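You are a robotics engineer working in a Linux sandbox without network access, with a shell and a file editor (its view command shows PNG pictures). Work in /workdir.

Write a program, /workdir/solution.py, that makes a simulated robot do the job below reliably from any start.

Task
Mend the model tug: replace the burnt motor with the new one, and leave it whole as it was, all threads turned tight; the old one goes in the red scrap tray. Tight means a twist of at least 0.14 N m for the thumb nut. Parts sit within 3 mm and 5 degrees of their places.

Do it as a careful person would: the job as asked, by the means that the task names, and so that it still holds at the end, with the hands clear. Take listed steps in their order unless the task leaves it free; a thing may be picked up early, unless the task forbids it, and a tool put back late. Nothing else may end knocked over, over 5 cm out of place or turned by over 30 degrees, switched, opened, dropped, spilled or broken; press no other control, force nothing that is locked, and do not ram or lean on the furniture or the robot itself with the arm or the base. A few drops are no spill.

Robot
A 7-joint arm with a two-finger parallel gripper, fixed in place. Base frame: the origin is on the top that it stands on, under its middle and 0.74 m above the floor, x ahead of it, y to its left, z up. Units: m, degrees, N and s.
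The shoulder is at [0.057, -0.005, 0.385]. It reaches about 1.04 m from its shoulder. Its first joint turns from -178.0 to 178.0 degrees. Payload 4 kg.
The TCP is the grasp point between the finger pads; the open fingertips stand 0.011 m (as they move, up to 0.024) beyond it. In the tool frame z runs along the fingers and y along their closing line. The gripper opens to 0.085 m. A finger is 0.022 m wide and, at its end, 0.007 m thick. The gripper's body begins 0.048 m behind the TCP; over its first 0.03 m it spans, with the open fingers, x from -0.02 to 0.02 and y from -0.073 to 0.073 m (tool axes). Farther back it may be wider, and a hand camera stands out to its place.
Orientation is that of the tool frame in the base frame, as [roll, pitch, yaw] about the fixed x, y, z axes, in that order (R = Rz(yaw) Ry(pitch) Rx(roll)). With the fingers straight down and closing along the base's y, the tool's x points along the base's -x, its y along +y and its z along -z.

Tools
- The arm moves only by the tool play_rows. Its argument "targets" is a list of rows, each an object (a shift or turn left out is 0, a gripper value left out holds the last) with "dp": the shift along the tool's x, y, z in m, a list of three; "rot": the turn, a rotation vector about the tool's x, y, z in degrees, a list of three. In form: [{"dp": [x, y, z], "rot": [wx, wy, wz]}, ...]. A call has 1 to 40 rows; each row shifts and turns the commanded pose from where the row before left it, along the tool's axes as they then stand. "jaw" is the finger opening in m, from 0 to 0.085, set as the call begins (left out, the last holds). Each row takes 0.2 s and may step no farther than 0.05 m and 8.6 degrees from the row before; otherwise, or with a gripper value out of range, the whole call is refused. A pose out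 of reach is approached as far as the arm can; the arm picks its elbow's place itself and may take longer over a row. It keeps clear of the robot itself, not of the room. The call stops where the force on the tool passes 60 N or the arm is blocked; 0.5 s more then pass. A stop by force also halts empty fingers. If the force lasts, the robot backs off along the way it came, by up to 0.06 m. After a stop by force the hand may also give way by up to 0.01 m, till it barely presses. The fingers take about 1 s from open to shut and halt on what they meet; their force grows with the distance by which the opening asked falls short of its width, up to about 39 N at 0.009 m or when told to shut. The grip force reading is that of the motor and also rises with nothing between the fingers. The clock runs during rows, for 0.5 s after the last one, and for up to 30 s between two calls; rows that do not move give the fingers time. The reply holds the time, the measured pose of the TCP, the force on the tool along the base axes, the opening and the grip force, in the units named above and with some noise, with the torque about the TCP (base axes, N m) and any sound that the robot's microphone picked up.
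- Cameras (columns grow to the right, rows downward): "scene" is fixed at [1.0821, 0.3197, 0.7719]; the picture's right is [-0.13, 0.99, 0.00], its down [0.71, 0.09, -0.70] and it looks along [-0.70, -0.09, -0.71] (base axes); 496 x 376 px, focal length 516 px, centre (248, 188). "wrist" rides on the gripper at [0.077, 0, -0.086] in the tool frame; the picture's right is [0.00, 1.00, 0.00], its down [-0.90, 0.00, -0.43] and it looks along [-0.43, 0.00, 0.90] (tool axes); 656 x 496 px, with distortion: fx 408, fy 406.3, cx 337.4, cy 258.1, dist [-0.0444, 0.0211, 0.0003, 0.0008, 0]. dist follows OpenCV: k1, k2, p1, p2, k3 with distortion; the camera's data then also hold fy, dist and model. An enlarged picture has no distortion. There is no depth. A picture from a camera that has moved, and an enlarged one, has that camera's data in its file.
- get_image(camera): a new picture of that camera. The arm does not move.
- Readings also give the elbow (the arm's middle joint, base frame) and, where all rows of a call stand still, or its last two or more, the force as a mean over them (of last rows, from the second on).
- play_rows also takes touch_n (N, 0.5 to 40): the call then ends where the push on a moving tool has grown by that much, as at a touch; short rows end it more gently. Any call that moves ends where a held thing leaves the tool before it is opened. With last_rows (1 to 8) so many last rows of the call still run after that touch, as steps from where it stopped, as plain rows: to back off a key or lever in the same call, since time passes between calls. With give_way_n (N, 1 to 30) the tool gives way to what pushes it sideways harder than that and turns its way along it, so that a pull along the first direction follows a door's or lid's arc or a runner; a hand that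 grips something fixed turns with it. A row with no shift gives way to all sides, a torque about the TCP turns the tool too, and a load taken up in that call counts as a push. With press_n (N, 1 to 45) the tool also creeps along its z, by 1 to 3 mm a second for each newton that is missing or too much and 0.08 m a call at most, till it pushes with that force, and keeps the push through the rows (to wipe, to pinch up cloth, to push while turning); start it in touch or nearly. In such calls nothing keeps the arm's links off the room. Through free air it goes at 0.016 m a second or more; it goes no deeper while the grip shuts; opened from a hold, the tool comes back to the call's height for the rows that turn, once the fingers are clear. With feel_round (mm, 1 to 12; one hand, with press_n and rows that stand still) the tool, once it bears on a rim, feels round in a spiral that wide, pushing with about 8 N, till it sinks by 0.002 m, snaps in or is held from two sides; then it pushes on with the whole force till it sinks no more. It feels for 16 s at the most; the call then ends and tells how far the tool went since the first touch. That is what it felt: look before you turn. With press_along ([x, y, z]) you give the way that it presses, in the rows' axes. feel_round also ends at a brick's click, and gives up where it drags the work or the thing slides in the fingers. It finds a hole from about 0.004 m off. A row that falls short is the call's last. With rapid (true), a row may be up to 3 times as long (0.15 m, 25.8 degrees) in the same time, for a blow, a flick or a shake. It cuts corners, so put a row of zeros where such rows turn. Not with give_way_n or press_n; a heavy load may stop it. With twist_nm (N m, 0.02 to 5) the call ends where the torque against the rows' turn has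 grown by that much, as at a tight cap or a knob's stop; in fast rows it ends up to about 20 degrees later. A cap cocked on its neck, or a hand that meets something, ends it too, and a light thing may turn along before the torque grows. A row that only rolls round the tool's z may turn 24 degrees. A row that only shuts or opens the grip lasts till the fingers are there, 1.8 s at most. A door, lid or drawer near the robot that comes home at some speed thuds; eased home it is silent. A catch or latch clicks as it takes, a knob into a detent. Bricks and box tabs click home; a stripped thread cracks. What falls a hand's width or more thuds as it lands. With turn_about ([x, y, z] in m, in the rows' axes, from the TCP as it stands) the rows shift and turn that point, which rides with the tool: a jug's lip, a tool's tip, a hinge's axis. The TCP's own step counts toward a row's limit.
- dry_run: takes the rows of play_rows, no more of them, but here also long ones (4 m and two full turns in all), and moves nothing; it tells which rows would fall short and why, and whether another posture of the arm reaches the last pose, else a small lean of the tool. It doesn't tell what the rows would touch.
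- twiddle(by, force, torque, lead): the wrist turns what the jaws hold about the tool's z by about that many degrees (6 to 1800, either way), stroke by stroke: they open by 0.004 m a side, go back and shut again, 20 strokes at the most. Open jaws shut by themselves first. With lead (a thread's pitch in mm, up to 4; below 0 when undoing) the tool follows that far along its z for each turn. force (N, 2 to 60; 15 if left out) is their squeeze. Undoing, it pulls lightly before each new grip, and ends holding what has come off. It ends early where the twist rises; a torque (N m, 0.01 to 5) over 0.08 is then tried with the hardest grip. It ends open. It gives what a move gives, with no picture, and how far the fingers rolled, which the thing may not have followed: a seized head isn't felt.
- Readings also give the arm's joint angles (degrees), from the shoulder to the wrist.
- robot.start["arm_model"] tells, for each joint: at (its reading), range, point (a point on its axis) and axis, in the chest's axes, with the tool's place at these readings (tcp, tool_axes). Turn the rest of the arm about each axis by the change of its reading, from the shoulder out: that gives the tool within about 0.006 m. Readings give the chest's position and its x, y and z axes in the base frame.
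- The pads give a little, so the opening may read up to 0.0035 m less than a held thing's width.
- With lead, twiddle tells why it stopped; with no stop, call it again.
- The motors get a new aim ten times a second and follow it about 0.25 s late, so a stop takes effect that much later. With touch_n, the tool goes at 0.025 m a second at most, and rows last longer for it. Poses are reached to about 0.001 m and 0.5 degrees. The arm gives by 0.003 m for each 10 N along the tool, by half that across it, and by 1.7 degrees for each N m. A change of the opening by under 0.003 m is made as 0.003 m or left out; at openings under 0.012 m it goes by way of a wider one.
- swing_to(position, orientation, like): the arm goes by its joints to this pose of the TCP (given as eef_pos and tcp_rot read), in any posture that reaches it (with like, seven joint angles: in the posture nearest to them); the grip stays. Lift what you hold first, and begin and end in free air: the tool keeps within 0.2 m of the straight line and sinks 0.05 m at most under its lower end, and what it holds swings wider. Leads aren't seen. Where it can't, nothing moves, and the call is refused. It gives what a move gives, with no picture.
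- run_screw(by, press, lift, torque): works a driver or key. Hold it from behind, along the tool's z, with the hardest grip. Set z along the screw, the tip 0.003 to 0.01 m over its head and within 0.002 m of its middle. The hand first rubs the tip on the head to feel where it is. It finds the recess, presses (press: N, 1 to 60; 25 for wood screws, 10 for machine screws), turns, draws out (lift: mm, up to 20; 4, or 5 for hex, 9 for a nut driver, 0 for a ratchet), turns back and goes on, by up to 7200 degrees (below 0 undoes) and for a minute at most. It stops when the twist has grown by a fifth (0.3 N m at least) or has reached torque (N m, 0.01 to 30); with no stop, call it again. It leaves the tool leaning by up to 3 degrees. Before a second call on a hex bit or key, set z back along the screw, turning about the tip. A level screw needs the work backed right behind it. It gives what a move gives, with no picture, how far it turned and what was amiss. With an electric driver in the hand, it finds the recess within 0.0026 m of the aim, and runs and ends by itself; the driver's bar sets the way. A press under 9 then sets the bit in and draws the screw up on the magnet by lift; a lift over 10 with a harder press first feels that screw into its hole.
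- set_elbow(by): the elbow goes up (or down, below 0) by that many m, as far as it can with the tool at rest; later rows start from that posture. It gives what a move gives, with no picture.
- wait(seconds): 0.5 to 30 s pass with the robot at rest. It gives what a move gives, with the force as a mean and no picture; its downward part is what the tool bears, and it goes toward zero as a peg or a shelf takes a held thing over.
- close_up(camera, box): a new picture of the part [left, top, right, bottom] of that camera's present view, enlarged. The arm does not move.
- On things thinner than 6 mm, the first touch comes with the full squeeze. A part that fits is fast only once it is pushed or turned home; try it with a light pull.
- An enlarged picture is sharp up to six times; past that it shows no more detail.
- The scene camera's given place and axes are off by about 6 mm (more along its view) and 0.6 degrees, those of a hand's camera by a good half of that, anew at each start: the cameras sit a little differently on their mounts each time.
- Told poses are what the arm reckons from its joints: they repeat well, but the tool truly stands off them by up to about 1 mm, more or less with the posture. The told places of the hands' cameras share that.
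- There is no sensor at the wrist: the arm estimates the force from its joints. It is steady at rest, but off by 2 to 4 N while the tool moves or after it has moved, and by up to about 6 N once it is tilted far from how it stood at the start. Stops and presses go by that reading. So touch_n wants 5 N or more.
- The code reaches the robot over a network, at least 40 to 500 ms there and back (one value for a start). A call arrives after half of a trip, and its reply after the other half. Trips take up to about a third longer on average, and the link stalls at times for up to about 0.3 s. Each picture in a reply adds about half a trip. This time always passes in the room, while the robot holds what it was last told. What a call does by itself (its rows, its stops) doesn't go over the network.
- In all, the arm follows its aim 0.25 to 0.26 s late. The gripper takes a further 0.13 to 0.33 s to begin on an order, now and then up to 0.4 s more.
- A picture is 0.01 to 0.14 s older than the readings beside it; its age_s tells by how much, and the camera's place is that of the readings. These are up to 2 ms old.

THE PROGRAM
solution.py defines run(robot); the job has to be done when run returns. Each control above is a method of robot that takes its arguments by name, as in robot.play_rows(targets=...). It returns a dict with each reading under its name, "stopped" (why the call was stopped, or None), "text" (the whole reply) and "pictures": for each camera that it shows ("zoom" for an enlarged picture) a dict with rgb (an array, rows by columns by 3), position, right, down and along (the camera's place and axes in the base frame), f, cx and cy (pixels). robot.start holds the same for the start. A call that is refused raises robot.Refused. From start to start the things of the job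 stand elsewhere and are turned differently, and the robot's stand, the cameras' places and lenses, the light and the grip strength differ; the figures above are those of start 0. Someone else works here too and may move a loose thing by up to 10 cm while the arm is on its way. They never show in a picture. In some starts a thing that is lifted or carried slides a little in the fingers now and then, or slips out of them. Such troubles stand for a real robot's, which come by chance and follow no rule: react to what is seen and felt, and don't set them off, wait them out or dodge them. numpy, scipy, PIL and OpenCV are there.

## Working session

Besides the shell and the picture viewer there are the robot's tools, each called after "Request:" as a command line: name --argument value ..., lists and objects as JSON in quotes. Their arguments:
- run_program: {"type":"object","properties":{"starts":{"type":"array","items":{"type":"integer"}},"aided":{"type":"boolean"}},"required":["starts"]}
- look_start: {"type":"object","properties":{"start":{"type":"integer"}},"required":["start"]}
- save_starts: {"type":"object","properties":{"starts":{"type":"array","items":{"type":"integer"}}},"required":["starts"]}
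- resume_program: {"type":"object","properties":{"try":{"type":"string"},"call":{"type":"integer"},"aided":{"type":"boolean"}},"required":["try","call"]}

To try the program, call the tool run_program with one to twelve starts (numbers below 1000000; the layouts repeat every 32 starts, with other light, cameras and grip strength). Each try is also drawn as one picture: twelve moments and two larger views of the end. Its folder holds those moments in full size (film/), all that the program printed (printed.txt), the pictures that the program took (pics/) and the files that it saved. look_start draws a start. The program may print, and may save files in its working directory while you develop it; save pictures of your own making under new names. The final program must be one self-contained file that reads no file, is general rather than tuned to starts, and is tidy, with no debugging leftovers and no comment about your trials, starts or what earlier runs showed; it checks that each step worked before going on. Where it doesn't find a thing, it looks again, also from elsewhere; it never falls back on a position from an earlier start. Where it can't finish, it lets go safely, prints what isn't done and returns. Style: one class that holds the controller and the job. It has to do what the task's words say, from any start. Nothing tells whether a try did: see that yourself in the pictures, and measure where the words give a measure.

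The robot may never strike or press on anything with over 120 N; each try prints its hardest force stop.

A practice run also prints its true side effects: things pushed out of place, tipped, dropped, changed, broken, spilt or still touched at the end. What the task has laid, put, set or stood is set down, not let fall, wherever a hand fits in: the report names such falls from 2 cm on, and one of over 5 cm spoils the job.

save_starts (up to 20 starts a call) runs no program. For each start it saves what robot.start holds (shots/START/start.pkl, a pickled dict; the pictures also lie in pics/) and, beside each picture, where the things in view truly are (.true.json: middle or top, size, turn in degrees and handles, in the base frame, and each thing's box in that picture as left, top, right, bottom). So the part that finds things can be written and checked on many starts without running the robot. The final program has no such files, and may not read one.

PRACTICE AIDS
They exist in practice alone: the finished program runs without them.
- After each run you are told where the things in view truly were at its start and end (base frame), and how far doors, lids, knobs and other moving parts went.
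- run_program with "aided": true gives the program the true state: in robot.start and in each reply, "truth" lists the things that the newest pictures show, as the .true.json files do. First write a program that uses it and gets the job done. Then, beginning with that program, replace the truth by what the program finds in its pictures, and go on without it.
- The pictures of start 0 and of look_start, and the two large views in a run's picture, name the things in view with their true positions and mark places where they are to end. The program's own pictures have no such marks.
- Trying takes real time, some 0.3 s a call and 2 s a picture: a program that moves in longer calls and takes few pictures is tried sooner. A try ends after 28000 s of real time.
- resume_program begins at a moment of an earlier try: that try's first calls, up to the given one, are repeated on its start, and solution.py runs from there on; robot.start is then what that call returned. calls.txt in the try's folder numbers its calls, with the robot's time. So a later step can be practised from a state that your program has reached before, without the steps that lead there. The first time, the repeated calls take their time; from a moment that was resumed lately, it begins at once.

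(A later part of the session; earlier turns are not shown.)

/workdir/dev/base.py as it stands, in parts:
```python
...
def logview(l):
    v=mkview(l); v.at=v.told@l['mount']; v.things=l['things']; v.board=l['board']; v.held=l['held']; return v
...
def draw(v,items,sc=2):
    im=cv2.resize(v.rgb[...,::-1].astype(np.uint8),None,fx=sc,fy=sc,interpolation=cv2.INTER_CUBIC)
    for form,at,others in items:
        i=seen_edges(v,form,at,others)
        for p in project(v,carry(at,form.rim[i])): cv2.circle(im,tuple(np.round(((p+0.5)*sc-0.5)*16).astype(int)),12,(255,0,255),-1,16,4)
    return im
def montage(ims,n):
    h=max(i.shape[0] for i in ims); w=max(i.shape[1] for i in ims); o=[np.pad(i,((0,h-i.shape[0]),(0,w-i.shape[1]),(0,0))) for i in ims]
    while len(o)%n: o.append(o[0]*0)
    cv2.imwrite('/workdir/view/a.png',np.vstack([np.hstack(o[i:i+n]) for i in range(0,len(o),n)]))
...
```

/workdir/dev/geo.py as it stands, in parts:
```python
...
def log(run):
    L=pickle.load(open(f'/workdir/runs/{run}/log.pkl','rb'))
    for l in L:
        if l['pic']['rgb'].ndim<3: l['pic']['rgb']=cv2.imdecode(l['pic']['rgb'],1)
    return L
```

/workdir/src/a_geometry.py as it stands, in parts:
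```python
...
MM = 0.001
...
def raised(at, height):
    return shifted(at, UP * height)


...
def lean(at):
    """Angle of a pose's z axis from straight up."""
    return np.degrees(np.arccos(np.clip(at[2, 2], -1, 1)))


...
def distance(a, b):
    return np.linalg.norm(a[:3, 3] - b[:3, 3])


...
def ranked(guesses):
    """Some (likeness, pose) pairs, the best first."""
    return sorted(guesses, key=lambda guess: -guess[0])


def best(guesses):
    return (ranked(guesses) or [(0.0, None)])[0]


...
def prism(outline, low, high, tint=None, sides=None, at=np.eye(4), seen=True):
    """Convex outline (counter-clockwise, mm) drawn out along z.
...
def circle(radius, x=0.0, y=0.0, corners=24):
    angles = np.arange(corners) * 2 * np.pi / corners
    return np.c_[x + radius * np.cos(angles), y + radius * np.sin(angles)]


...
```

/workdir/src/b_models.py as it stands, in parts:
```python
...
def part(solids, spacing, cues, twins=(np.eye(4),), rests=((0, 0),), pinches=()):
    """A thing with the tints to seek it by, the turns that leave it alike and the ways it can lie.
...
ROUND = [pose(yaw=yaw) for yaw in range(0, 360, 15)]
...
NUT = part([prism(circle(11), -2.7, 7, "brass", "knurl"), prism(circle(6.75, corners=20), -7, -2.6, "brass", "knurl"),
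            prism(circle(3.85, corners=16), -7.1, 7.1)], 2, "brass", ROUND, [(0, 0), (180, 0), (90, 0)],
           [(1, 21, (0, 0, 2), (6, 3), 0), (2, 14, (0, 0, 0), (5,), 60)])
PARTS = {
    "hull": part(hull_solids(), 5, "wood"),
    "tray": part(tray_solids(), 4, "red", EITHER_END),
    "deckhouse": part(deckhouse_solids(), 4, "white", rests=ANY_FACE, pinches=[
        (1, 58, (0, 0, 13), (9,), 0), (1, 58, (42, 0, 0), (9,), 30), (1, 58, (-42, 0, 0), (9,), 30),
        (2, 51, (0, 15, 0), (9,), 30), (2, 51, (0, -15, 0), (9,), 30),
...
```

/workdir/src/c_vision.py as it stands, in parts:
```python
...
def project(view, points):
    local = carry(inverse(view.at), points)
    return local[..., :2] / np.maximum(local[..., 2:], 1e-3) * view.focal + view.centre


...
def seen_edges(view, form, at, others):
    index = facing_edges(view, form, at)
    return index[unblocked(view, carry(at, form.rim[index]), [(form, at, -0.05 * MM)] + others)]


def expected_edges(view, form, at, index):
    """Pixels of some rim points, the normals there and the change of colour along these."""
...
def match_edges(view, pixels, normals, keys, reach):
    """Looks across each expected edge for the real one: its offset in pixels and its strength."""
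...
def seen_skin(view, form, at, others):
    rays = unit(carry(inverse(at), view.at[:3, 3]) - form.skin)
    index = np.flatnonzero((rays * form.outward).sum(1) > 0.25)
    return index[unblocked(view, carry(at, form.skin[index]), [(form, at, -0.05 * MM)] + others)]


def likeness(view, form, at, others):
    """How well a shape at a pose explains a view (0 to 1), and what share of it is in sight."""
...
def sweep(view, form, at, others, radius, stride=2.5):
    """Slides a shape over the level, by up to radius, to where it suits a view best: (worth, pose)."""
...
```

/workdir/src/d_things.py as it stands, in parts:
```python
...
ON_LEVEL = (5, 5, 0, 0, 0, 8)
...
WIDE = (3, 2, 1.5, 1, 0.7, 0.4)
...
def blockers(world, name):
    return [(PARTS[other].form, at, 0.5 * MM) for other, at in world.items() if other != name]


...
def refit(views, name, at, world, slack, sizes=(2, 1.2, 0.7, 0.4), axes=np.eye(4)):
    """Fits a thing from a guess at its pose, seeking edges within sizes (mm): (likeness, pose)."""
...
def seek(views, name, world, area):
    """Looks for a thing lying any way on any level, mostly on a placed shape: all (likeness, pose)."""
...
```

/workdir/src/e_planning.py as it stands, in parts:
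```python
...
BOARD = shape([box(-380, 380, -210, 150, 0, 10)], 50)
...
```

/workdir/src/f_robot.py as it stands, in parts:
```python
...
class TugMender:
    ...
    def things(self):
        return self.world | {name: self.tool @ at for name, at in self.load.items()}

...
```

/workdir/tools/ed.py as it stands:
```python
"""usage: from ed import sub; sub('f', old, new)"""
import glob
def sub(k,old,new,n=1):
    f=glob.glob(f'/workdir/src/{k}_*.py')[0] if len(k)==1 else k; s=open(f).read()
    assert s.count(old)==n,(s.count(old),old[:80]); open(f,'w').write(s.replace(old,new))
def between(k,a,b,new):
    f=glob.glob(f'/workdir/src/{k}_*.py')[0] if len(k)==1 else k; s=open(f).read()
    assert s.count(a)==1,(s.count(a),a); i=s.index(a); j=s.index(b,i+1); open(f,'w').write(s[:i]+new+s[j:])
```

```bash
cd /workdir && cat dev/mock.py dev/base.py dev/check.py; for s in 0 1 2 3 4 5 7 8; do echo "== $s"; cut -c1-170 runs/027_start$s/printed.txt | uniq -c | head -24; done
```

```text
exec(open('/workdir/dev/base.py').read())
def layout(s):
    T=json.load(open(glob.glob(f'/workdir/shots/{s}/pics/*scene.true.json')[0])); T=T if isinstance(T,list) else T.get('things',T)
    return truths({t['name']:t for t in T if 'centre' in t})
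def mender(s):
    st=geo.start(s); R=SimpleNamespace(start=st,Refused=KeyError); m=TugMender(R); tr=layout(s)
    H=at_height(tr['deckhouse'],0); m.board=H; m.world={'hull':H}
    for n,(p,seat) in SEATS.items():
        if n!='new motor': m.world[n]=m.world[p]@seat
    m.world['tray']=H@pose(.235,.05); m.world['new motor']=tr.get('new motor',H@pose(-.2,-.09,.02,yaw=50))
    m.fixtures+=[(BOARD,H),(SURROUNDINGS,H)]
    m.bare=(abs(CELLS[...,0])<.37)&(CELLS[...,1]>-.205)&(CELLS[...,1]<.145)&~((abs(CELLS[...,0])<.13)&(abs(CELLS[...,1])<.06))
    m.reaches=lambda t:True; m.aim=m.tool=H@pose(z=.2,roll=180); m.joint=last_joint(m.tool)
    return m
def rel(m,at):
    d=inverse(m.board)@at; return '(%.0f %.0f %.0f|%.0f %.0f %.0f)'%(*d[:3,3]*1000,*Rotation.from_matrix(d[:3,:3]).as_euler('xyz',degrees=True))
def bring(m,name,where,out):
    for k in range(6):
        if m.is_at(name,where): return
        t=time.time(); g,parent,place=m.plan(name,where,'mat'); a=m.world[name]@g.at; P=m.placed(parent,place); b=P@g.at
        out.append('%s>%s w%.0f t%.0f/%.0f j%.0f/%.0f%s'%(name[:5],rel(m,P) if not parent else parent,g.width*1000,180-lean(a),180-lean(b),last_joint(a),last_joint(b),' %.0fs'%(time.time()-t) if time.time()-t>1.5 else ''))
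        m.relocate(name,P)
    out.append('LOOP')
if __name__=='__main__' and len(sys.argv)>1: exec(sys.argv[1])
import sys, pickle, time, json, glob; sys.path.insert(0,'/workdir/dev')
import geo
for f in sorted(glob.glob('/workdir/src/[a-f]_*.py')): exec(compile(open(f).read(),f,'exec'))
np.set_printoptions(precision=2, suppress=True, linewidth=170)
NAMES={'tug hull':('hull',(0,0,-0.062)),'tug deckhouse':('deckhouse',(0,0,-0.0045)),'tug wheelhouse':('wheelhouse',(0,0,-0.0025)),'yellow funnel':('funnel',(0,0,0)),'thumb nut':('fore nut',(0,0,0)),"thumb nut'":('aft nut',(0,0,0)),'blue motor clamp':('clamp',(0,0,0)),'new motor':('new motor',(0.0055,0,0)),'burnt motor':('burnt motor',(0.0055,0,0)),'red scrap tray':('tray',(0,0,-0.021))}
def truths(tr):
    if not tr: return {}
    if isinstance(tr,list):
        d={}
        for t in tr: d[t['name']+"'"*(t['name'] in d)]=t
        tr=d
    return {m:pose(*tr[n]['centre'],yaw=tr[n]['yaw'])@pose(*off) for n,(m,off) in NAMES.items() if n in tr and 'centre' in tr[n]}
def logview(l):
    v=mkview(l); v.at=v.told@l['mount']; v.things=l['things']; v.board=l['board']; v.held=l['held']; return v
def mkview(l):
    T=np.eye(4); T[:3,:3]=l['R']; T[:3,3]=l['p']; v=develop(l['pic'],T)
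    v.screens=[(hand_shapes(round(l['o']*1000))[0],T,0.0015),(ROBOT_STAND,np.eye(4),0)]; v.tag=l['tag']; v.truth=truths(l['truth']); v.o=l['o']
    return v
def draw(v,items,sc=2):
    im=cv2.resize(v.rgb[...,::-1].astype(np.uint8),None,fx=sc,fy=sc,interpolation=cv2.INTER_CUBIC)
    for form,at,others in items:
        i=seen_edges(v,form,at,others)
        for p in project(v,carry(at,form.rim[i])): cv2.circle(im,tuple(np.round(((p+0.5)*sc-0.5)*16).astype(int)),12,(255,0,255),-1,16,4)
    return im
def montage(ims,n):
    h=max(i.shape[0] for i in ims); w=max(i.shape[1] for i in ims); o=[np.pad(i,((0,h-i.shape[0]),(0,w-i.shape[1]),(0,0))) for i in ims]
    while len(o)%n: o.append(o[0]*0)
    cv2.imwrite('/workdir/view/a.png',np.vstack([np.hstack(o[i:i+n]) for i in range(0,len(o),n)]))
def err(a,b):
    d=inverse(b)@a; return np.r_[d[:3,3]*1000,Rotation.from_matrix(d[:3,:3]).as_rotvec(degrees=True)]
def setview(e):
    l=dict(e['l']); l['pic']=dict(l['pic'])
    if l['pic']['rgb'].ndim<3: l['pic']['rgb']=cv2.imdecode(l['pic']['rgb'],1)
    v=mkview(l); v.at=v.told@e['mount']; return v
"""check.py runs... : last true pose of the hidden parts relative to the hull (aided logs), hull drift"""
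exec(open('/workdir/dev/base.py').read())
for r in sys.argv[1:]:
    L=pickle.load(open(f'{r}/log.pkl','rb')); last={}; h0=None; drift=[]; m0=None; m1=None
    for l in L:
        tr=truths(l['truth'])
        if 'new motor' in tr and tr['new motor'][2,3]<0.025 and not l['held']:
            if m0 is None: m0=tr['new motor']
            if m1 is None and distance(m0,tr['new motor'])>0.03: m1=tr['new motor']
        if 'hull' not in tr: continue
        if h0 is None: h0=tr['hull']
        drift.append((l['tag'],err(tr['hull'],h0)))
        for n,a in tr.items():
            if n in('new motor','clamp','deckhouse'): last[n]=err(a,tr['hull']@SEATS[n][1])
            if 'nut' in n:
                k='fore nut' if (inverse(tr['hull'])@a)[0,3]>0 else 'aft nut'; last[k]=err(a,tr['hull']@SEATS[k][1])
    print(r[5:],' '.join(f"{n}{np.round(e[[0,1,2]+([5] if 'nut' not in n else [])],0).astype(int)}" for n,e in sorted(last.items())),'shove',None if m1 is None else (m0[:2,3],m1[:2,3]-m0[:2,3]))
    print('   drift',' '.join(f"{t}:{e[0]:.0f},{e[1]:.0f}" for t,e in drift[::8]+drift[-1:]))
== 0
      1 drops [('clamp', 'out'), ('new motor', 'in'), ('aft nut', 'in')]
      1 Trying again: the arm did not get there.
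      1 Trying again: the clamp slipped out of the fingers.
      1 Trying again: the new motor slipped out of the fingers.
      1 Trying again: the clamp has moved.
      1 Trying again: the clamp is not where it was.
      1 Trying again: the aft nut slipped out of the fingers.
      1 The tug is mended.
      1 t 1090.2 pics 112
== 1
      1 drops [('clamp', 'out'), ('fore nut', 'out'), ('clamp', 'in')]
      1 Trying again: the fore nut slipped out of the fingers.
      1 Stopped: the fore nut would not go to its place. Not done: take the fore nut off; take the aft nut off; take the clamp off; lay the burnt motor in the tray; put the new m
      1 t 515.3 pics 78
== 2
      1 drops [('new motor', 'in'), ('clamp', 'in'), ('fore nut', 'out')]
      1 Trying again: the fore nut slipped out of the fingers.
      1 Trying again: the new motor slipped out of the fingers.
      1 Trying again: the clamp slipped out of the fingers.
      1 Trying again: the fore nut stops 4 mm short of its place.
      1 Trying again: the fore nut slipped out of the fingers.
      1 Trying again: the fingers did not close on the fore nut.
      1 Trying again: the fore nut slipped out of the fingers.
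      1 Stopped: the fore nut would not go to its place. Not done: screw the fore nut on; screw the aft nut on; tighten the nuts; put the deckhouse back
      1 t 1207.9 pics 129
== 3
      1 drops [('fore nut', 'out'), ('new motor', 'in'), ('deckhouse', 'in')]
      1 Trying again: the fore nut is not on its stud.
      1 Trying again: the fore nut slipped out of the fingers.
      1 Stopped: the fore nut would not go to its place. Not done: take the fore nut off; take the aft nut off; take the clamp off; lay the burnt motor in the tray; put the new m
      1 t 523.9 pics 78
== 4
      1 drops [('clamp', 'out'), ('burnt motor', 'out'), ('aft nut', 'out')]
      2 Trying again: the aft nut slipped out of the fingers.
      1 Stopped: the aft nut would not go to its place. Not done: take the aft nut off; take the clamp off; lay the burnt motor in the tray; put the new motor in; put the clamp b
      1 t 843.8 pics 90
== 5
      1 drops [('clamp', 'in'), ('fore nut', 'in'), ('aft nut', 'out')]
      1 Trying again: the aft nut slipped out of the fingers.
      1 Trying again: the clamp slipped out of the fingers.
      1 Stopped: there is no way to move the clamp. Not done: put the clamp back; screw the fore nut on; screw the aft nut on; tighten the nuts; put the deckhouse back
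      1 t 548.0 pics 58
== 7
      1 drops [('fore nut', 'in'), ('aft nut', 'out'), ('deckhouse', 'out')]
      1 Trying again: the deckhouse slipped out of the fingers.
      1 Trying again: the arm did not get there.
      1 Stopped: the wheelhouse is nowhere to be seen. Not done: take the deckhouse off; take the fore nut off; take the aft nut off; take the clamp off; lay the burnt motor in t
      1 t 2110.8 pics 228
== 8
      1 drops [('aft nut', 'out'), ('clamp', 'out'), ('fore nut', 'out')]
      1 Trying again: the fore nut slipped out of the fingers.
      1 Stopped: there is no way to move the fore nut. Not done: take the fore nut off; take the aft nut off; take the clamp off; lay the burnt motor in the tray; put the new mot
      1 t 292.7 pics 26
```

```bash
cd /workdir && grep -A14 DROP runs/027_start8/detail.txt | cut -c1-200 | head -8; tail -5 runs/027_start8/detail.txt | cut -c1-220; echo; tail -12 runs/027_start5/detail.txt | cut -c1-220; echo; grep -E "plan|DROP|locate" runs/027_start4/detail.txt | cut -c1-200 | tail -22
```

```text
 258.3 DROP fore nut (39.2 13.7 133.7|-0.0 0.1 0.1)
 267.4 travel (85.7 -0.4 127.7|179.8 0.1 133.3) !! InterruptedError('the fore nut slipped out of the fingers')
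 267.4 put fore nut hull (-449.4 153.0 79.0|0.0 0.0 -15.0) !! InterruptedError('the fore nut slipped out of the fingers')
 274.1 travel (85.4 0.5 280.0|180.0 0.0 -13.6) 0.085 -> None j7 -22 pred 0 
 274.1 seek [#23] fore nut  [. (0.0 0.0 0.0|0.0 0.0 0.0)] -> [[0.7656 (35.9 -107.6 17.1|0.0 -0.0 45.0)] [0.7231 (34.3 -108.7 17.1|180.0 -0.0 45.0)] [0.6563 (33.5 -108.7 21.0|90.0 0.0 102.6)]]  
 280.1 travel (35.9 -107.6 134.2|180.0 0.0 24.3) 0.085 -> None j7 16 pred 50 
 286.3 travel (35.9 -107.6 134.2|180.0 0.0 -45.7) 0.085 -> None j7 -45 pred -20 
 286.3 seek [#24 #25] fore nut  [. (35.9 -107.6 17.1|0.0 -0.0 45.0)] -> [[0.7537 (34.3 -108.9 17.1|-180.0 0.0 45.0)] [0.4788 (32.9 -109.7 16.3|3.6 14.2 45.4)] [0.4636 (34.8 -106.7 21.0|90.0 0.0 -23.0)
 286.3 track #25 wheelhouse (33.7 -148.9 78.5|0.0 0.0 -14.9)  -> [0.8034 (33.1 -150.0 78.5|0.0 -0.0 -15.9)]  
 286.3 track #24 funnel (-28.1 -132.2 81.0|0.0 0.0 -15.1)  -> [0.8587 (-28.4 -132.3 81.0|0.0 -0.0 -15.1)]  
 286.3 locate fore nut -> None  cpu5
 286.3 plan fore nut aside mat !! RuntimeError('there is no way to move the fore nut')
 286.3 bring fore nut aside !! RuntimeError('there is no way to move the fore nut')

 508.9 travel (-0.7 0.5 150.6|180.0 -0.3 0.7) !! InterruptedError('the clamp slipped out of the fingers')
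 508.9 put clamp hull (-509.9 36.6 99.0|0.0 0.0 0.7) !! InterruptedError('the clamp slipped out of the fingers')
 512.3 travel (-1.0 -0.0 280.0|180.0 0.0 -4.8) 0.085 -> None j7 -19 pred 0 
 512.3 seek [#55] clamp  [. (0.0 0.0 0.0|0.0 0.0 0.0)] -> [[0.6586 (0.3 88.7 14.1|-0.0 0.0 21.1)] [0.5629 (0.3 88.5 14.1|180.0 0.0 20.7)] [0.5028 (-2.1 94.9 14.1|-0.0 0.0 21.5)]]  cpu7
 524.6 travel (0.3 88.7 128.8|180.0 0.0 56.5) 0.085 -> None j7 12 pred 50 
 531.6 travel (0.3 88.7 128.8|180.0 0.0 -43.5) 0.085 -> None j7 -67 pred -50 
 531.6 seek [#56 #57] clamp  [. (0.3 88.7 14.1|-0.0 0.0 21.1)] -> [[0.555 (-1.3 87.8 14.1|-0.0 0.0 20.5)] [0.4862 (-1.3 87.7 14.1|180.0 0.0 20.5)] [0.4401 (4.3 89.8 14.1|-0.0 -0.0 20.5)]]  cpu6
 531.6 seek [#57 #56] clamp  [. (0.3 88.7 14.1|-0.0 0.0 21.1)] -> [[0.4365 (-2.2 90.3 14.1|-0.0 0.0 20.5)] [0.313 (-7.2 103.3 14.0|0.0 -0.0 -0.1)] [0.2232 (11.0 80.7 32.0|90.0 0.0 -159.6)]]  cpu8
 531.6 track #57 new motor (-0.1 1.1 85.0|-0.0 0.0 0.8)  -> [0.7698 (-1.1 0.3 85.0|-0.0 0.0 0.7)]  
 531.6 locate clamp -> None  cpu22
 531.6 plan clamp seat mat !! RuntimeError('there is no way to move the clamp')
 531.6 bring clamp seat !! RuntimeError('there is no way to move the clamp')

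  69.4 locate tray -> None  cpu6
  97.9 locate new motor -> None  cpu17
  97.9 plan deckhouse aside mat -> [grip w58 c0 None (0.0 -140.0 35.5|0.0 0.0 -15.0)]  
 264.0 plan fore nut aside mat -> [grip w20 c0 hull (-424.6 139.4 79.0|0.0 0.0 -89.5)]  
 398.3 plan aft nut aside mat -> [grip w20 c0 hull (-596.6 138.0 79.0|0.0 0.0 -74.5)]  
 399.6 DROP aft nut (-41.3 -13.4 138.9|0.1 0.0 -0.1)
 431.7 locate aft nut -> None  cpu5
 431.7 plan aft nut aside mat -> [grip w21 c7 None (-150.0 -100.0 17.1|180.0 0.0 0.0)]  
 466.4 plan aft nut aside mat -> [grip w21 c11 None (-150.0 -100.0 21.0|90.0 0.0 -135.0)]  
 503.5 plan aft nut aside mat -> [grip w21 c0 None (-150.0 -100.0 21.0|90.0 0.0 -135.0)]  
 532.5 plan aft nut aside mat -> [grip w21 c0 None (-150.0 -100.0 21.0|90.0 0.0 -135.0)]  
 557.8 plan aft nut aside mat -> [grip w21 c0 None (-150.0 -100.0 21.0|90.0 0.0 -135.0)]  
 586.6 plan aft nut aside mat -> [grip w21 c0 None (-150.0 -100.0 21.0|90.0 0.0 -135.0)]  
 610.1 plan aft nut aside mat -> [grip w21 c0 None (-150.0 -100.0 21.0|90.0 0.0 -135.0)]  
 639.5 plan aft nut aside mat -> [grip w21 c0 None (-150.0 -100.0 21.0|90.0 0.0 -135.0)]  
 690.0 locate aft nut -> None  cpu5
 690.0 plan aft nut aside mat -> [grip w21 c0 None (-150.0 -130.0 21.0|90.0 0.0 45.0)]  
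 726.1 plan aft nut aside mat -> [grip w21 c0 None (-150.0 -130.0 21.0|90.0 0.0 45.0)]  
 754.1 plan aft nut aside mat -> [grip w21 c0 None (-150.0 -130.0 21.0|90.0 0.0 45.0)]  
 784.3 plan aft nut aside mat -> [grip w21 c0 None (-150.0 -130.0 21.0|90.0 0.0 45.0)]  
 812.8 plan aft nut aside mat -> [grip w21 c0 None (-150.0 -130.0 21.0|90.0 0.0 45.0)]  
```

```bash
cd /workdir && grep -E "plan|DROP|locate|put|pick|lower" runs/027_start2/detail.txt | cut -c1-170 | awk '$1>700' | head -60
```

```text
 704.8 lower (-189.8 -120.1 33.7|-180.0 -0.0 0.2) [10 10] -> -0.0003913 [-0.8, 0.7, 0.6] 
 711.9 pick clamp grip w44 c0 -> None  
 714.9 DROP clamp (-166.8 -113.0 130.4|0.1 0.0 -0.0)
 724.3 put clamp hull (-510.9 -56.7 99.0|0.0 0.0 89.9) !! InterruptedError('the clamp slipped out of the fingers')
 745.7 locate clamp -> None  cpu11
 745.7 plan clamp seat mat -> [grip w44 c4 hull (-510.9 -56.7 99.0|0.0 0.0 -90.1)]  
 766.3 lower (-138.5 -102.7 34.8|-180.0 -8.0 1.8) [10 10] -> -0.0004567 [-0.8, 0.8, 0.7] 
 774.3 pick clamp grip w44 c4 -> None  
 778.2 lower (-1.8 -1.6 152.5|-179.8 -7.9 0.6) [8 8] -> -0.00075 [1.2, 0.8, 0.5] 
 782.8 lower (-2.2 -1.2 141.9|-179.7 -7.3 0.5) [8 8] -> -0.0002745 [1.5, 1.0, 0.9] 
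 790.2 lower (-2.6 -1.4 120.2|-179.7 -7.9 0.5) [8 20] 0.004 -> 0.0005143 [-0.4, 0.2, 2.4] 
 792.7 put clamp hull (-510.9 -56.7 99.0|0.0 0.0 -90.1) -> None  
 792.7 plan fore nut seat mat -> [grip w21 c0 hull (-523.8 -16.6 116.0|0.0 0.0 179.9)]  
 803.5 lower (85.5 -0.6 99.3|-180.0 0.0 0.7) [10 10] -> -0.0009993 [-0.1, -0.8, 1.2] 
 811.3 pick fore nut grip w21 c0 -> None  
 814.1 lower (39.9 11.8 155.2|-179.9 -0.0 0.4) [8 8] -> -0.0002 [1.3, -0.9, 0.1] 
 817.7 lower (40.9 11.7 143.4|-180.0 4.2 0.4) [8 8] -> -0.0006177 [-1.0, -1.1, 2.1] 
 825.3 lower (41.2 12.3 135.7|179.8 3.7 0.4) [8 20] 0.004 -> 0.003893 [-0.5, 3.0, 15.6] 
 825.3 put fore nut hull (-523.8 -16.6 116.0|0.0 0.0 179.9) !! InterruptedError('the fore nut stops 4 mm short of its place')
 825.3 plan fore nut seat mat -> [grip w22 c0 hull (-523.8 -16.6 116.0|0.0 0.0 179.9)]  
 830.7 put fore nut hull (-523.8 -16.6 116.0|0.0 0.0 179.9) !! InterruptedError('the fore nut slipped out of the fingers')
 848.9 locate fore nut -> None  cpu4
 848.9 plan fore nut seat mat -> [grip w21 c9 hull (-523.8 -16.6 116.0|0.0 0.0 179.9)]  
 863.9 lower (68.9 14.9 102.4|-180.0 -0.0 -15.2) [10 10] -> 6.98e-07 [0.5, -0.6, 1.9] 
 871.9 pick fore nut grip w21 c9 !! InterruptedError('the fingers did not close on the fore nut')
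 890.2 locate fore nut -> None  cpu4
 890.2 plan fore nut seat mat -> [grip w14 c60 None (70.0 110.0 21.0|90.0 0.0 90.0)]  
 909.6 lower (69.3 15.0 102.5|180.0 0.0 163.2) [10 10] -> 0.0002147 [-0.6, -1.0, 1.7] 
 917.3 pick fore nut grip w14 c60 -> None  
 923.1 lower (71.0 110.0 66.1|179.9 0.3 92.3) [8 8] -> -0.0003 [-1.5, 0.3, -0.3] 
 927.9 lower (69.8 108.3 39.9|179.6 0.3 91.9) [7 7] 0.004 -> 0.001163 [-0.1, 0.2, 2.0] 
 931.4 put fore nut None (70.0 110.0 21.0|90.0 0.0 90.0) -> None  
 931.4 plan fore nut seat mat -> [grip w21 c0 None (70.0 110.0 21.0|90.0 0.0 90.0)]  
 941.9 lower (73.1 108.7 39.3|180.0 0.0 1.9) [10 10] -> -0.0003993 [0.3, -0.1, 1.0] 
 953.8 pick fore nut grip w21 c0 !! InterruptedError('the fore nut slipped out of the fingers')
 975.0 locate fore nut -> None  cpu5
 975.0 plan fore nut seat mat -> [grip w21 c0 None (70.0 110.0 21.0|90.0 0.0 90.0)]  
 990.6 lower (73.7 107.1 39.3|180.0 0.0 2.2) [10 10] -> -0.0003993 [0.1, 1.7, 1.9] 
 995.0 pick fore nut grip w21 c0 -> None  
 997.4 lower (71.8 110.7 64.1|179.9 -0.1 0.2) [8 8] -> 0.0006 [-1.0, -0.4, -0.2] 
1002.4 lower (72.2 110.1 40.1|179.9 -0.2 0.1) [7 7] 0.004 -> -0.0007897 [0.1, 0.4, 2.5] 
1005.0 put fore nut None (70.0 110.0 21.0|90.0 0.0 90.0) -> None  
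1005.0 plan fore nut seat mat -> [grip w21 c0 None (70.0 110.0 21.0|90.0 0.0 90.0)]  
1011.6 lower (73.0 109.8 39.3|-180.0 0.0 -0.6) [10 10] -> -0.0002993 [-0.8, -0.4, 1.8] 
1018.2 pick fore nut grip w21 c0 -> None  
1020.4 lower (72.2 110.7 65.5|180.0 -0.0 0.2) [8 8] -> -0.0002 [-0.2, 0.1, 0.4] 
1025.5 lower (72.2 110.3 40.5|180.0 -0.0 0.2) [7 7] 0.004 -> -0.0002 [0.1, 0.6, 1.6] 
1028.2 put fore nut None (70.0 110.0 21.0|90.0 0.0 90.0) -> None  
1028.2 plan fore nut seat mat -> [grip w21 c0 None (70.0 110.0 21.0|90.0 0.0 90.0)]  
1034.7 lower (72.1 110.8 39.3|-180.0 0.0 0.4) [10 10] -> 0.0004007 [0.4, -1.0, 1.2] 
1039.0 pick fore nut grip w21 c0 -> None  
1041.3 lower (71.7 109.7 64.9|-180.0 0.1 0.1) [8 8] -> 0.0008 [0.6, -0.7, 0.2] 
1046.8 lower (72.4 110.3 40.7|180.0 -0.3 0.1) [7 7] 0.004 -> -0.0007979 [-1.6, -0.2, 1.6] 
1050.1 put fore nut None (70.0 110.0 21.0|90.0 0.0 90.0) -> None  
1050.1 plan fore nut seat mat -> [grip w21 c0 None (70.0 110.0 21.0|90.0 0.0 90.0)]  
1059.4 lower (73.2 110.7 39.3|180.0 0.0 0.1) [10 10] -> -0.0001993 [0.7, -1.2, 2.7] 
1064.9 pick fore nut grip w21 c0 -> None  
1067.2 lower (71.9 110.3 64.7|179.6 -0.2 -0.1) [8 8] -> -0.0006 [0.4, -1.8, -0.2] 
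1071.8 lower (71.8 110.1 40.2|179.6 -0.7 -0.2) [7 7] 0.004 -> -0.0006679 [-1.7, 0.6, 2.8] 
1074.6 put fore nut None (70.0 110.0 21.0|90.0 0.0 90.0) -> None  
```

```bash
cd /workdir && grep -A16 "DROP fore nut" runs/027_start2/detail.txt | cut -c1-230; awk '$1>792 && $1<826' runs/027_start2/detail.txt | grep track | cut -c1-200; cat tools/show.py
```

```text
 268.2 DROP fore nut (40.5 12.6 138.9|0.0 -0.1 -0.2)
 277.6 travel (86.2 0.6 127.6|179.8 0.2 84.7) !! InterruptedError('the fore nut slipped out of the fingers')
 277.6 put fore nut hull (-510.8 29.3 79.0|0.0 0.0 -30.1) !! InterruptedError('the fore nut slipped out of the fingers')
 285.6 travel (54.2 9.1 280.0|180.0 0.0 0.6) 0.085 -> None j7 -19 pred 0 
 285.6 seek [#23] fore nut  [. (0.0 0.0 0.0|0.0 0.0 -0.0)] -> [[0 (-59.6 -16.5 79.1|0.0 0.0 89.9)] [-0.04 (-61.6 -18.3 83.0|90.0 0.0 134.6)] [-0.04 (-63.0 -16.7 83.0|90.0 0.0 89.9)]]  
 290.5 travel (50.0 50.0 220.0|180.0 0.0 4.8) 0.085 -> None j7 -22 pred 0 
 290.5 seek [#24] fore nut  [. (0.0 0.0 0.0|0.0 0.0 -0.0)] -> [[0.6572 (101.0 13.9 79.1|-0.0 -0.0 89.9)] [0.5482 (98.8 15.0 83.0|90.0 0.0 -2.1)] [0.5415 (101.4 13.0 84.8|89.1 0.0 -54.7)]]  
 296.0 travel (101.0 13.9 156.2|180.0 0.0 51.0) 0.085 -> None j7 25 pred 50 
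 303.4 travel (101.0 13.9 156.2|180.0 0.0 -49.0) 0.085 -> None j7 -65 pred -50 
 303.4 seek [#25 #26] fore nut  [. (101.0 13.9 79.1|-0.0 -0.0 89.9)] -> [[0.5568 (100.1 13.1 79.1|0.0 0.0 89.9)] [0.4922 (96.1 7.6 83.0|90.0 -0.0 144.4)] [0.49 (95.3 9.4 83.0|90.0 0.0 103.2)]]  
 303.4 seek [#26 #25] fore nut  [. (101.0 13.9 79.1|-0.0 -0.0 89.9)] -> [[0.5755 (97.6 10.6 79.1|-0.0 -0.0 89.9)] [0.4624 (97.8 6.9 82.0|80.7 -0.2 167.3)] [0.4553 (99.9 14.7 83.0|90.0 0.0 -29.4)]]  
 303.4 track #26 clamp (0.3 -0.2 99.0|0.0 0.0 0.0)  -> [0.9192 (0.2 -0.4 99.0|0.0 0.0 0.6)]  
 303.4 track #25 deckhouse (1.3 -140.6 35.5|-0.0 -0.0 -14.9)  -> [0.6189 (1.6 -140.9 35.5|-0.0 -0.0 -15.0)]  
 303.4 locate fore nut -> None  cpu6
 303.4 plan fore nut aside mat -> [grip w21 c0 hull (-510.8 29.3 79.0|0.0 0.0 179.9)]  
 312.2 travel (97.6 10.6 134.4|-180.0 0.0 -0.1) 0.037 -> None j7 -22 pred -1 
 312.2 track #27 hull (0.3 -0.2 0.0|0.0 0.0 0.0)  -> [0.6842 (0.4 -0.2 0.0|0.0 0.0 -0.0)]  
 792.7 track #72 hull (0.4 -1.3 0.0|0.0 0.0 0.6)  -> [0.7976 (0.4 -1.4 0.0|0.0 0.0 0.6)]  
 792.7 track #72 clamp (0.4 -1.4 99.0|-0.0 -0.0 -179.4)  -> [0.9192 (0.7 -0.6 99.0|-0.0 -0.0 -179.5)]  
 796.9 track #73 hull (0.4 -1.4 0.0|0.0 0.0 0.6)  -> [0.7442 (0.5 -1.7 0.0|0.0 0.0 0.7)]  
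 796.9 track #73 fore nut (85.6 -0.6 79.0|0.0 -0.0 90.7)  -> [0.5249 (85.5 -0.6 79.0|0.0 -0.0 90.7)]  
 808.5 track #74 fore nut (85.5 -0.6 79.0|0.0 -0.0 90.7)  -> [0.3906 (84.5 -0.9 79.0|0.0 -0.0 90.7)]  
 814.1 track #75 hull (0.5 -1.7 0.0|0.0 0.0 0.7)  -> [0.6974 (0.3 -1.5 0.0|0.0 0.0 0.6)]  
 814.1 track_held #75 fore nut (39.3 11.4 133.8|-0.1 0.0 90.7)  -> [0.4821 (39.5 11.8 135.6|-4.3 -0.1 90.7)]  
 817.7 track #76 hull (0.3 -1.5 0.0|0.0 0.0 0.6)  -> [0.7169 (0.1 -1.5 0.0|0.0 0.0 0.6)]  
 817.7 track_held #76 fore nut (40.7 12.6 123.4|-0.3 -0.1 90.7)  -> [0.4618 (39.9 12.1 123.1|0.2 -0.3 90.7)]  
import sys; sys.path.insert(0,'/workdir/dev')
from geo import *
# show.py ncols scale run:idx run:idx ...
n=int(sys.argv[1]); sc=float(sys.argv[2]); o=[]; C={}
for a in sys.argv[3:]:
    run,idx=a.split(':')
    if run not in C: C[run]=log(run)
    for i in idx.split(','):
        l=C[run][int(i)]; im=np.ascontiguousarray(l['pic']['rgb'][...,::-1]); c=np.zeros((496,656,3),np.uint8); c[:im.shape[0],:im.shape[1]]=im[:496,:656]
        c=cv2.resize(c,None,fx=sc,fy=sc,interpolation=cv2.INTER_CUBIC if sc>1 else cv2.INTER_AREA)
        cv2.putText(c,f"{run[4:]}:{i} {l['tag']}",(3,14),0,0.5,(255,0,255),1); o.append(c)
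while len(o)%n: o.append(np.zeros_like(o[0]))
cv2.imwrite('/workdir/view/a.png',np.vstack([np.hstack(o[i:i+n]) for i in range(0,len(o),n)]))
```

```bash
cd /workdir && cat > dev/crop.py <<'E'
"""crop.py name half ncols run:i,j ... : enlarged crops round a thing, plain and with the believed outline"""
exec(open('/workdir/dev/base.py').read())
name,half,n=sys.argv[1],int(sys.argv[2]),int(sys.argv[3]); ims=[]
for a in sys.argv[4:]:
    run,idx=a.split(':'); L=geo.log(run)
    for i in map(int,idx.split(',')):
        v=logview(L[i]); at=next(l['things'][name] for l in L[i:] if name in l['things'])
        u,w=np.round(project(v,at[:3,3])).astype(int); sc=3
        im=draw(v,[],sc); im=np.pad(im,((half*sc,)*2,(half*sc,)*2,(0,0)))[w*sc:(w+2*half)*sc,u*sc:(u+2*half)*sc].copy()
        cv2.putText(im,f'{run[4:]}:{i}',(3,14),0,0.5,(255,0,255),1); ims.append(im)
montage(ims,n)
E
python dev/crop.py "fore nut" 60 4 027_start2:24,25,26,73,74,75,76 027_start8:24
```

```text
Traceback (most recent call last):
  File "/workdir/dev/crop.py", line 7, in <module>
    v=logview(L[i]); at=next(l['things'][name] for l in L[i:] if name in l['things'])
                        ~~~~^^^^^^^^^^^^^^^^^^^^^^^^^^^^^^^^^^^^^^^^^^^^^^^^^^^^^^^^^
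StopIteration
```

View /workdir/view/a.png

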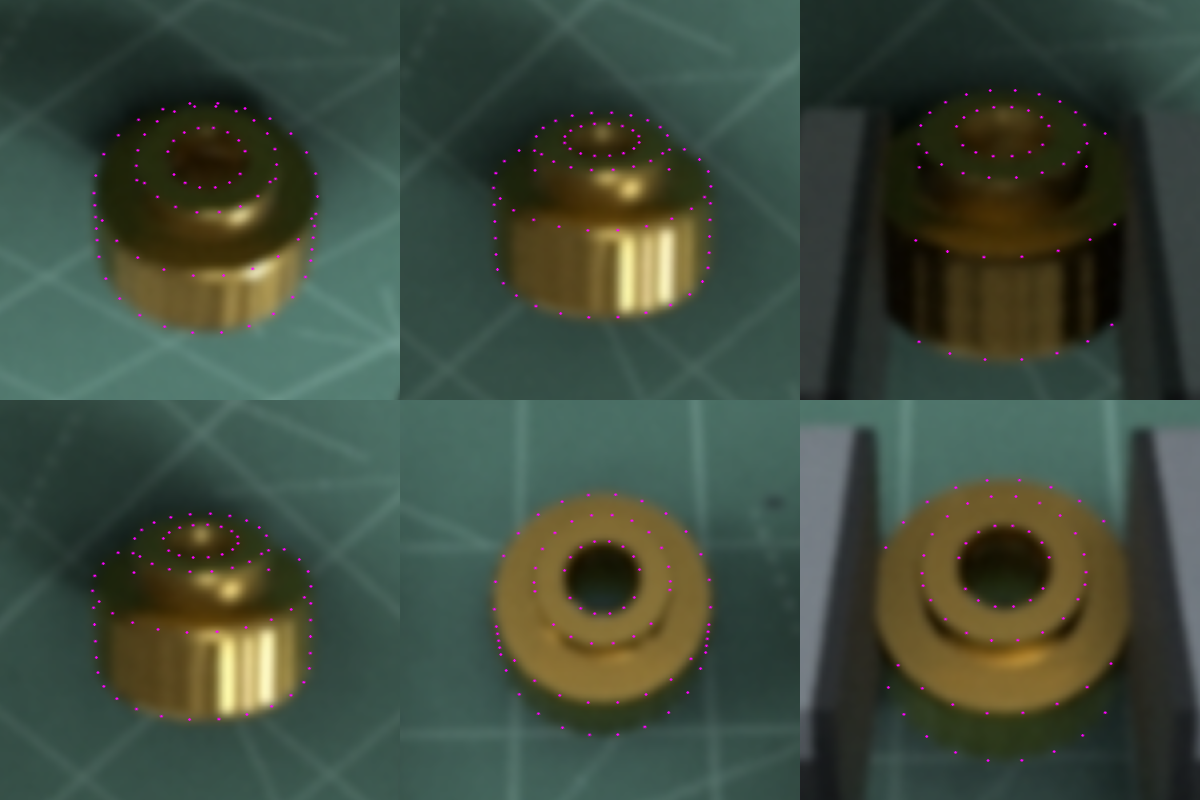

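```bash
cd /workdir && python dev/crop.py "fore nut" 60 4 027_start2:24,25,26,73,74,75,76,28
```

```text
(no output)
```

View /workdir/view/a.png

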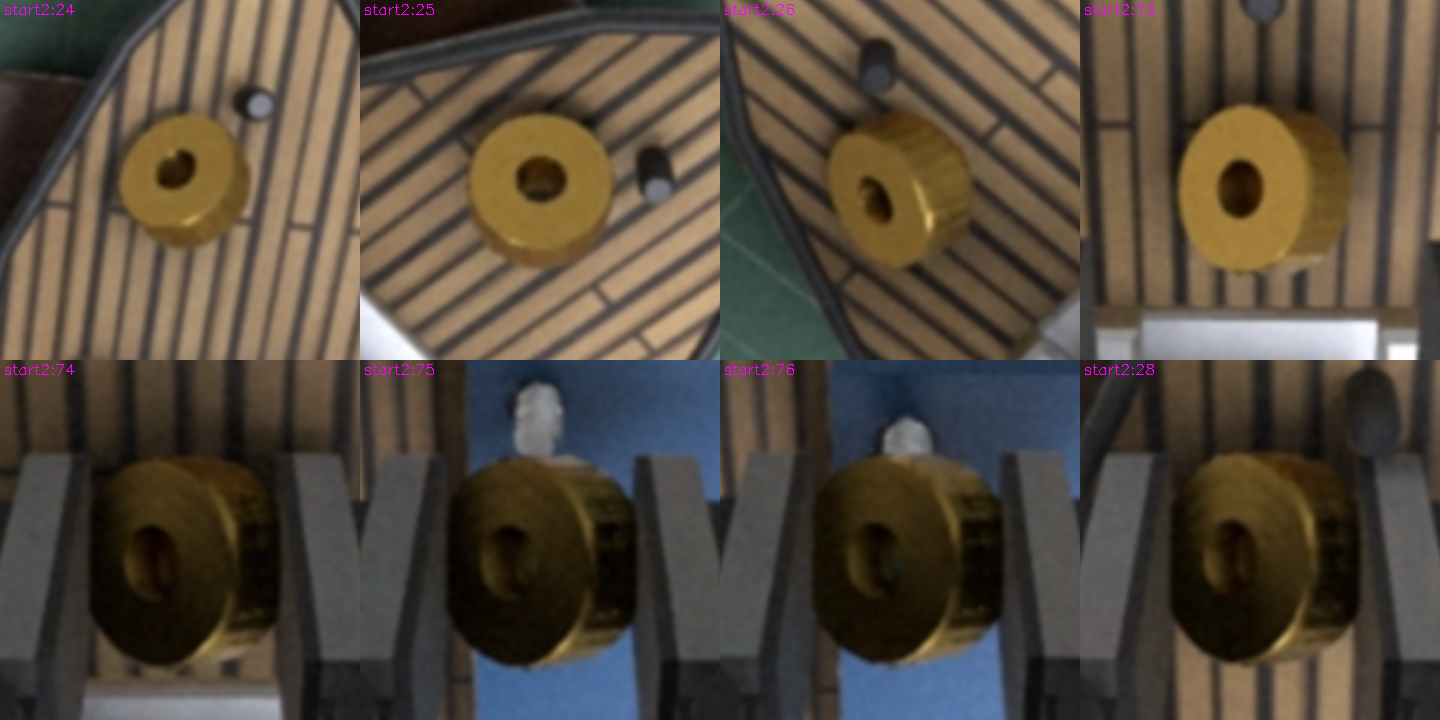

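```bash
cd /workdir
PYTHONPATH=tools python - <<'E'
from ed import *
sub('b','[(0, 0), (180, 0), (90, 0)],\n           [(1, 21','[(0, 0), (180, 0), (90, 0), (48, 0)],\n           [(1, 21')
E
grep -E "seek|track.*nut" runs/027_start4/detail.txt | awk '$1>400' | cut -c1-150 | head -30
cat > /tmp/t1.py <<'E'
exec(open('/workdir/dev/base.py').read())
def show(r): return ' '.join('%.2f/%.0f'%(s,lean(a)) for s,a in ranked(r)[:4])
for run,idx,name in [('027_start2',(24,),'fore nut'),('027_start2',(25,26),'fore nut'),('027_start2',(26,25),'fore nut'),('027_start8',(24,25),'fore nut')]:
    L=geo.log(run); V=[logview(L[i]) for i in idx]; W={k:v for k,v in V[0].things.items() if k!=name}
    t=time.time(); print(run,idx,show(seek(V,name,W,(BOARD,V[0].board))),'%.1fs'%(time.time()-t))
E
python /tmp/t1.py
```

```text
 416.6 seek [#33] aft nut  [. (0.0 0.0 0.0|0.0 0.0 0.0)] -> [[0.7676 (-86.0 -5.2 79.1|-0.0 -0.0 0.5)] [0.7177 (-87.3 -4.9 79.1|-180.0 -0.0 0.5)] [0.63
 431.7 seek [#34 #35] aft nut  [. (-86.0 -5.2 79.1|-0.0 -0.0 0.5)] -> [[0.6366 (-87.3 -4.6 79.1|180.0 0.0 0.5)] [0.3997 (-87.5 -3.8 83.0|90.0 0.0 93.5
 431.7 seek [#35 #34] aft nut  [. (-86.0 -5.2 79.1|-0.0 -0.0 0.5)] -> [[0.6376 (-87.3 -4.6 79.1|180.0 0.0 0.5)] [0.423 (-87.4 -3.0 83.0|90.0 0.0 -7.0)
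 440.1 track #36 aft nut (-87.0 -4.8 79.1|180.0 0.0 0.8)  -> [0.6763 (-87.4 -4.3 79.1|180.0 0.0 0.8)]  
 451.1 track #37 aft nut (-87.4 -4.3 79.1|180.0 0.0 0.8)  -> [0.5477 (-87.3 -4.1 79.1|180.0 0.0 0.8)]  
 459.0 track_held #38 aft nut (-151.0 -99.6 42.0|180.0 0.0 -0.2)  -> [0.6734 (-151.0 -99.5 42.0|-180.0 -0.0 -0.2)]  
 466.4 track #39 aft nut (-150.0 -100.0 17.1|180.0 0.0 0.0)  -> [0.7153 (-150.2 -100.2 17.1|-180.0 0.0 0.0)]  
 475.6 track #40 aft nut (-150.2 -100.2 17.1|-180.0 0.0 0.0)  -> [0.7638 (-149.9 -100.5 17.1|-180.0 0.0 0.0)]  
 486.5 track #41 aft nut (-149.9 -100.5 17.1|-180.0 0.0 0.0)  -> [0.7297 (-149.5 -100.6 17.1|-180.0 0.0 0.0)]  
 496.0 track_held #42 aft nut (-149.9 -100.4 45.5|89.9 0.1 -134.9)  -> [0.5903 (-149.5 -99.0 45.9|91.6 0.1 -134.9)]  
 503.5 track #43 aft nut (-150.0 -100.0 21.0|90.0 0.0 -135.0)  -> [0.5126 (-152.2 -103.3 21.0|90.0 0.0 -134.6)]  
 507.8 track #44 aft nut (-152.2 -103.3 21.0|90.0 0.0 -134.6)  -> [0.4897 (-152.6 -102.5 21.0|90.0 0.0 -134.9)]  
 518.9 track #45 aft nut (-152.6 -102.5 21.0|90.0 0.0 -134.9)  -> [0.4757 (-152.4 -102.6 21.0|90.0 -0.0 -135.1)]  
 525.0 track_held #46 aft nut (-149.3 -100.2 46.8|90.0 -0.0 -135.0)  -> [0.568 (-150.5 -99.4 44.6|89.9 -0.0 -135.1)]  
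 532.5 track #47 aft nut (-150.0 -100.0 21.0|90.0 0.0 -135.0)  -> [0.4777 (-149.3 -100.5 21.0|90.0 0.0 -135.7)]  
 536.3 track #48 aft nut (-149.3 -100.5 21.0|90.0 0.0 -135.7)  -> [0.488 (-148.9 -100.5 21.0|90.0 0.0 -134.6)]  
 544.2 track #49 aft nut (-148.9 -100.5 21.0|90.0 0.0 -134.6)  -> [0.4994 (-149.0 -100.0 21.0|90.0 0.0 -134.8)]  
 550.4 track_held #50 aft nut (-149.4 -99.0 45.7|90.0 0.0 -135.3)  -> [0.5773 (-150.1 -98.4 43.8|90.1 0.0 -135.3)]  
 557.8 track #51 aft nut (-150.0 -100.0 21.0|90.0 0.0 -135.0)  -> [0.4897 (-149.1 -100.9 21.0|90.0 -0.0 -135.3)]  
 561.8 track #52 aft nut (-149.1 -100.9 21.0|90.0 -0.0 -135.3)  -> [0.4917 (-149.1 -100.8 21.0|90.0 0.0 -135.0)]  
 572.9 track #53 aft nut (-149.1 -100.8 21.0|90.0 0.0 -135.0)  -> [0.493 (-148.2 -99.7 21.0|90.0 -0.0 -136.1)]  
 579.1 track_held #54 aft nut (-149.7 -100.4 45.7|89.9 0.5 -135.1)  -> [0.5694 (-150.3 -99.9 44.0|89.8 0.5 -135.0)]  
 586.6 track #55 aft nut (-150.0 -100.0 21.0|90.0 0.0 -135.0)  -> [0.4663 (-149.2 -101.3 21.0|90.0 0.0 -135.0)]  
 590.6 track #56 aft nut (-149.2 -101.3 21.0|90.0 0.0 -135.0)  -> [0.4816 (-149.3 -101.2 21.0|90.0 -0.0 -135.4)]  
 596.4 track #57 aft nut (-149.3 -101.2 21.0|90.0 -0.0 -135.4)  -> [0.492 (-148.7 -100.8 21.0|90.0 -0.0 -135.4)]  
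 602.8 track_held #58 aft nut (-149.8 -100.4 45.9|90.0 -0.1 -134.9)  -> [0.5382 (-150.2 -99.7 44.5|89.8 -0.1 -135.0)]  
 610.1 track #59 aft nut (-150.0 -100.0 21.0|90.0 0.0 -135.0)  -> [0.4916 (-149.4 -100.1 21.0|90.0 0.0 -134.8)]  
 614.1 track #60 aft nut (-149.4 -100.1 21.0|90.0 0.0 -134.8)  -> [0.4895 (-149.3 -100.3 21.0|90.0 -0.0 -135.9)]  
 625.6 track #61 aft nut (-149.3 -100.3 21.0|90.0 -0.0 -135.9)  -> [0.5161 (-149.3 -100.2 21.0|90.0 -0.0 -137.4)]  
 631.7 track_held #62 aft nut (-149.5 -99.5 46.2|90.0 -0.0 -134.8)  -> [0.566 (-150.3 -98.9 44.3|90.2 0.0 -134.8)]  
027_start2 (24,) 0.80/48 0.80/48 0.79/48 0.66/0 1.3s
027_start2 (25, 26) 0.75/48 0.75/48 0.74/48 0.56/0 1.7s
027_start2 (26, 25) 0.75/48 0.74/48 0.48/48 0.46/90 1.1s
027_start8 (24, 25) 0.75/180 0.48/15 0.46/90 0.23/4 1.8s
```

```bash
cd /workdir && cat > /tmp/t2.py <<'E'
exec(open('/workdir/dev/base.py').read())
L=geo.log('027_start4'); L2=geo.log('027_start2')
def parts(view,form,at,others):
    edges = seen_edges(view, form, at, others); skin = seen_skin(view, form, at, others)
    offset, strength = match_edges(view, *expected_edges(view, form, at, edges), 3)
    grain = max(1.0, 0.3 * MM * view.focal[0] / distance(view.at, at))
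    outline = np.average(strength * np.exp(-0.5 * (offset / grain) ** 2), weights=form.weight[edges])
    s=likeness(view,form,at,others)[0]
    return '%.2f(o%.2f c%.2f st%.2f)'%(s,outline,(s/outline**.65)**(1/.35),np.average(strength,weights=form.weight[edges]))
def nut(ends,hole=True,collar=None):
    return part([prism(circle(11), -2.7, 7, ends, "knurl"), prism(circle(6.75, corners=20), -7, -2.6, ends, "knurl"),
            prism(circle(3.85, corners=16), -7.1, 7.1)], 2, "brass", ROUND)
ims=[]
for LL,name,idx in ((L,'aft nut',(43,44,45,47,55,60,40)),(L2,'fore nut',(84,85,86,87,88,89,90))):
  for i in idx:
    v=logview(LL[i]); W=v.things
    if name not in W: continue
    at=W[name]; o=blockers(W,name); out=[]
    for ends in ('brass','knurl'):
      PARTS[name].form=nut(ends).form
      for dz in (0,-0.75):
        s,a=best([refit([v],name,st,W,ON_LEVEL,WIDE) for st in (raised(at,dz*MM),raised(sweep(v,PARTS[name].form,at,o,0.01)[1],dz*MM))]); out.append(parts(v,PARTS[name].form,a,o))
    print(i,'%.0f'%lean(at),*out)
E
python /tmp/t2.py
```

```text
43 90 0.51(o0.61 c0.37 st0.75) 0.52(o0.62 c0.37 st0.75) 0.70(o0.68 c0.74 st0.80) 0.71(o0.70 c0.73 st0.81)
44 90 0.48(o0.48 c0.50 st0.66) 0.48(o0.47 c0.50 st0.67) 0.63(o0.56 c0.79 st0.76) 0.63(o0.55 c0.80 st0.77)
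45 90 0.48(o0.56 c0.35 st0.70) 0.50(o0.57 c0.40 st0.70) 0.62(o0.60 c0.68 st0.74) 0.63(o0.60 c0.68 st0.74)
47 90 0.48(o0.46 c0.52 st0.66) 0.48(o0.47 c0.50 st0.65) 0.62(o0.55 c0.79 st0.75) 0.63(o0.56 c0.79 st0.75)
55 90 0.47(o0.45 c0.50 st0.68) 0.47(o0.46 c0.51 st0.70) 0.61(o0.54 c0.79 st0.79) 0.62(o0.54 c0.79 st0.81)
60 90 0.49(o0.47 c0.52 st0.67) 0.49(o0.48 c0.52 st0.67) 0.63(o0.56 c0.78 st0.79) 0.64(o0.57 c0.79 st0.79)
40 180 0.76(o0.74 c0.80 st0.87) 0.78(o0.76 c0.80 st0.87) 0.78(o0.75 c0.85 st0.88) 0.80(o0.77 c0.85 st0.88)
84 90 0.74(o0.65 c0.93 st0.92) 0.75(o0.67 c0.93 st0.92) 0.74(o0.65 c0.93 st0.92) 0.75(o0.67 c0.93 st0.92)
85 90 0.70(o0.60 c0.94 st0.90) 0.68(o0.57 c0.94 st0.92) 0.68(o0.57 c0.94 st0.92) 0.68(o0.57 c0.94 st0.92)
86 90 0.84(o0.81 c0.90 st0.94) 0.81(o0.77 c0.90 st0.94) 0.84(o0.81 c0.90 st0.94) 0.81(o0.77 c0.90 st0.94)
87 90 0.82(o0.77 c0.90 st0.94) 0.79(o0.74 c0.90 st0.94) 0.82(o0.77 c0.90 st0.94) 0.79(o0.74 c0.90 st0.94)
88 90 0.59(o0.68 c0.46 st0.80) 0.61(o0.69 c0.49 st0.80) 0.79(o0.79 c0.80 st0.89) 0.80(o0.79 c0.82 st0.89)
89 90 0.67(o0.70 c0.61 st0.81) 0.67(o0.71 c0.61 st0.81) 0.78(o0.74 c0.87 st0.88) 0.79(o0.74 c0.87 st0.88)
```

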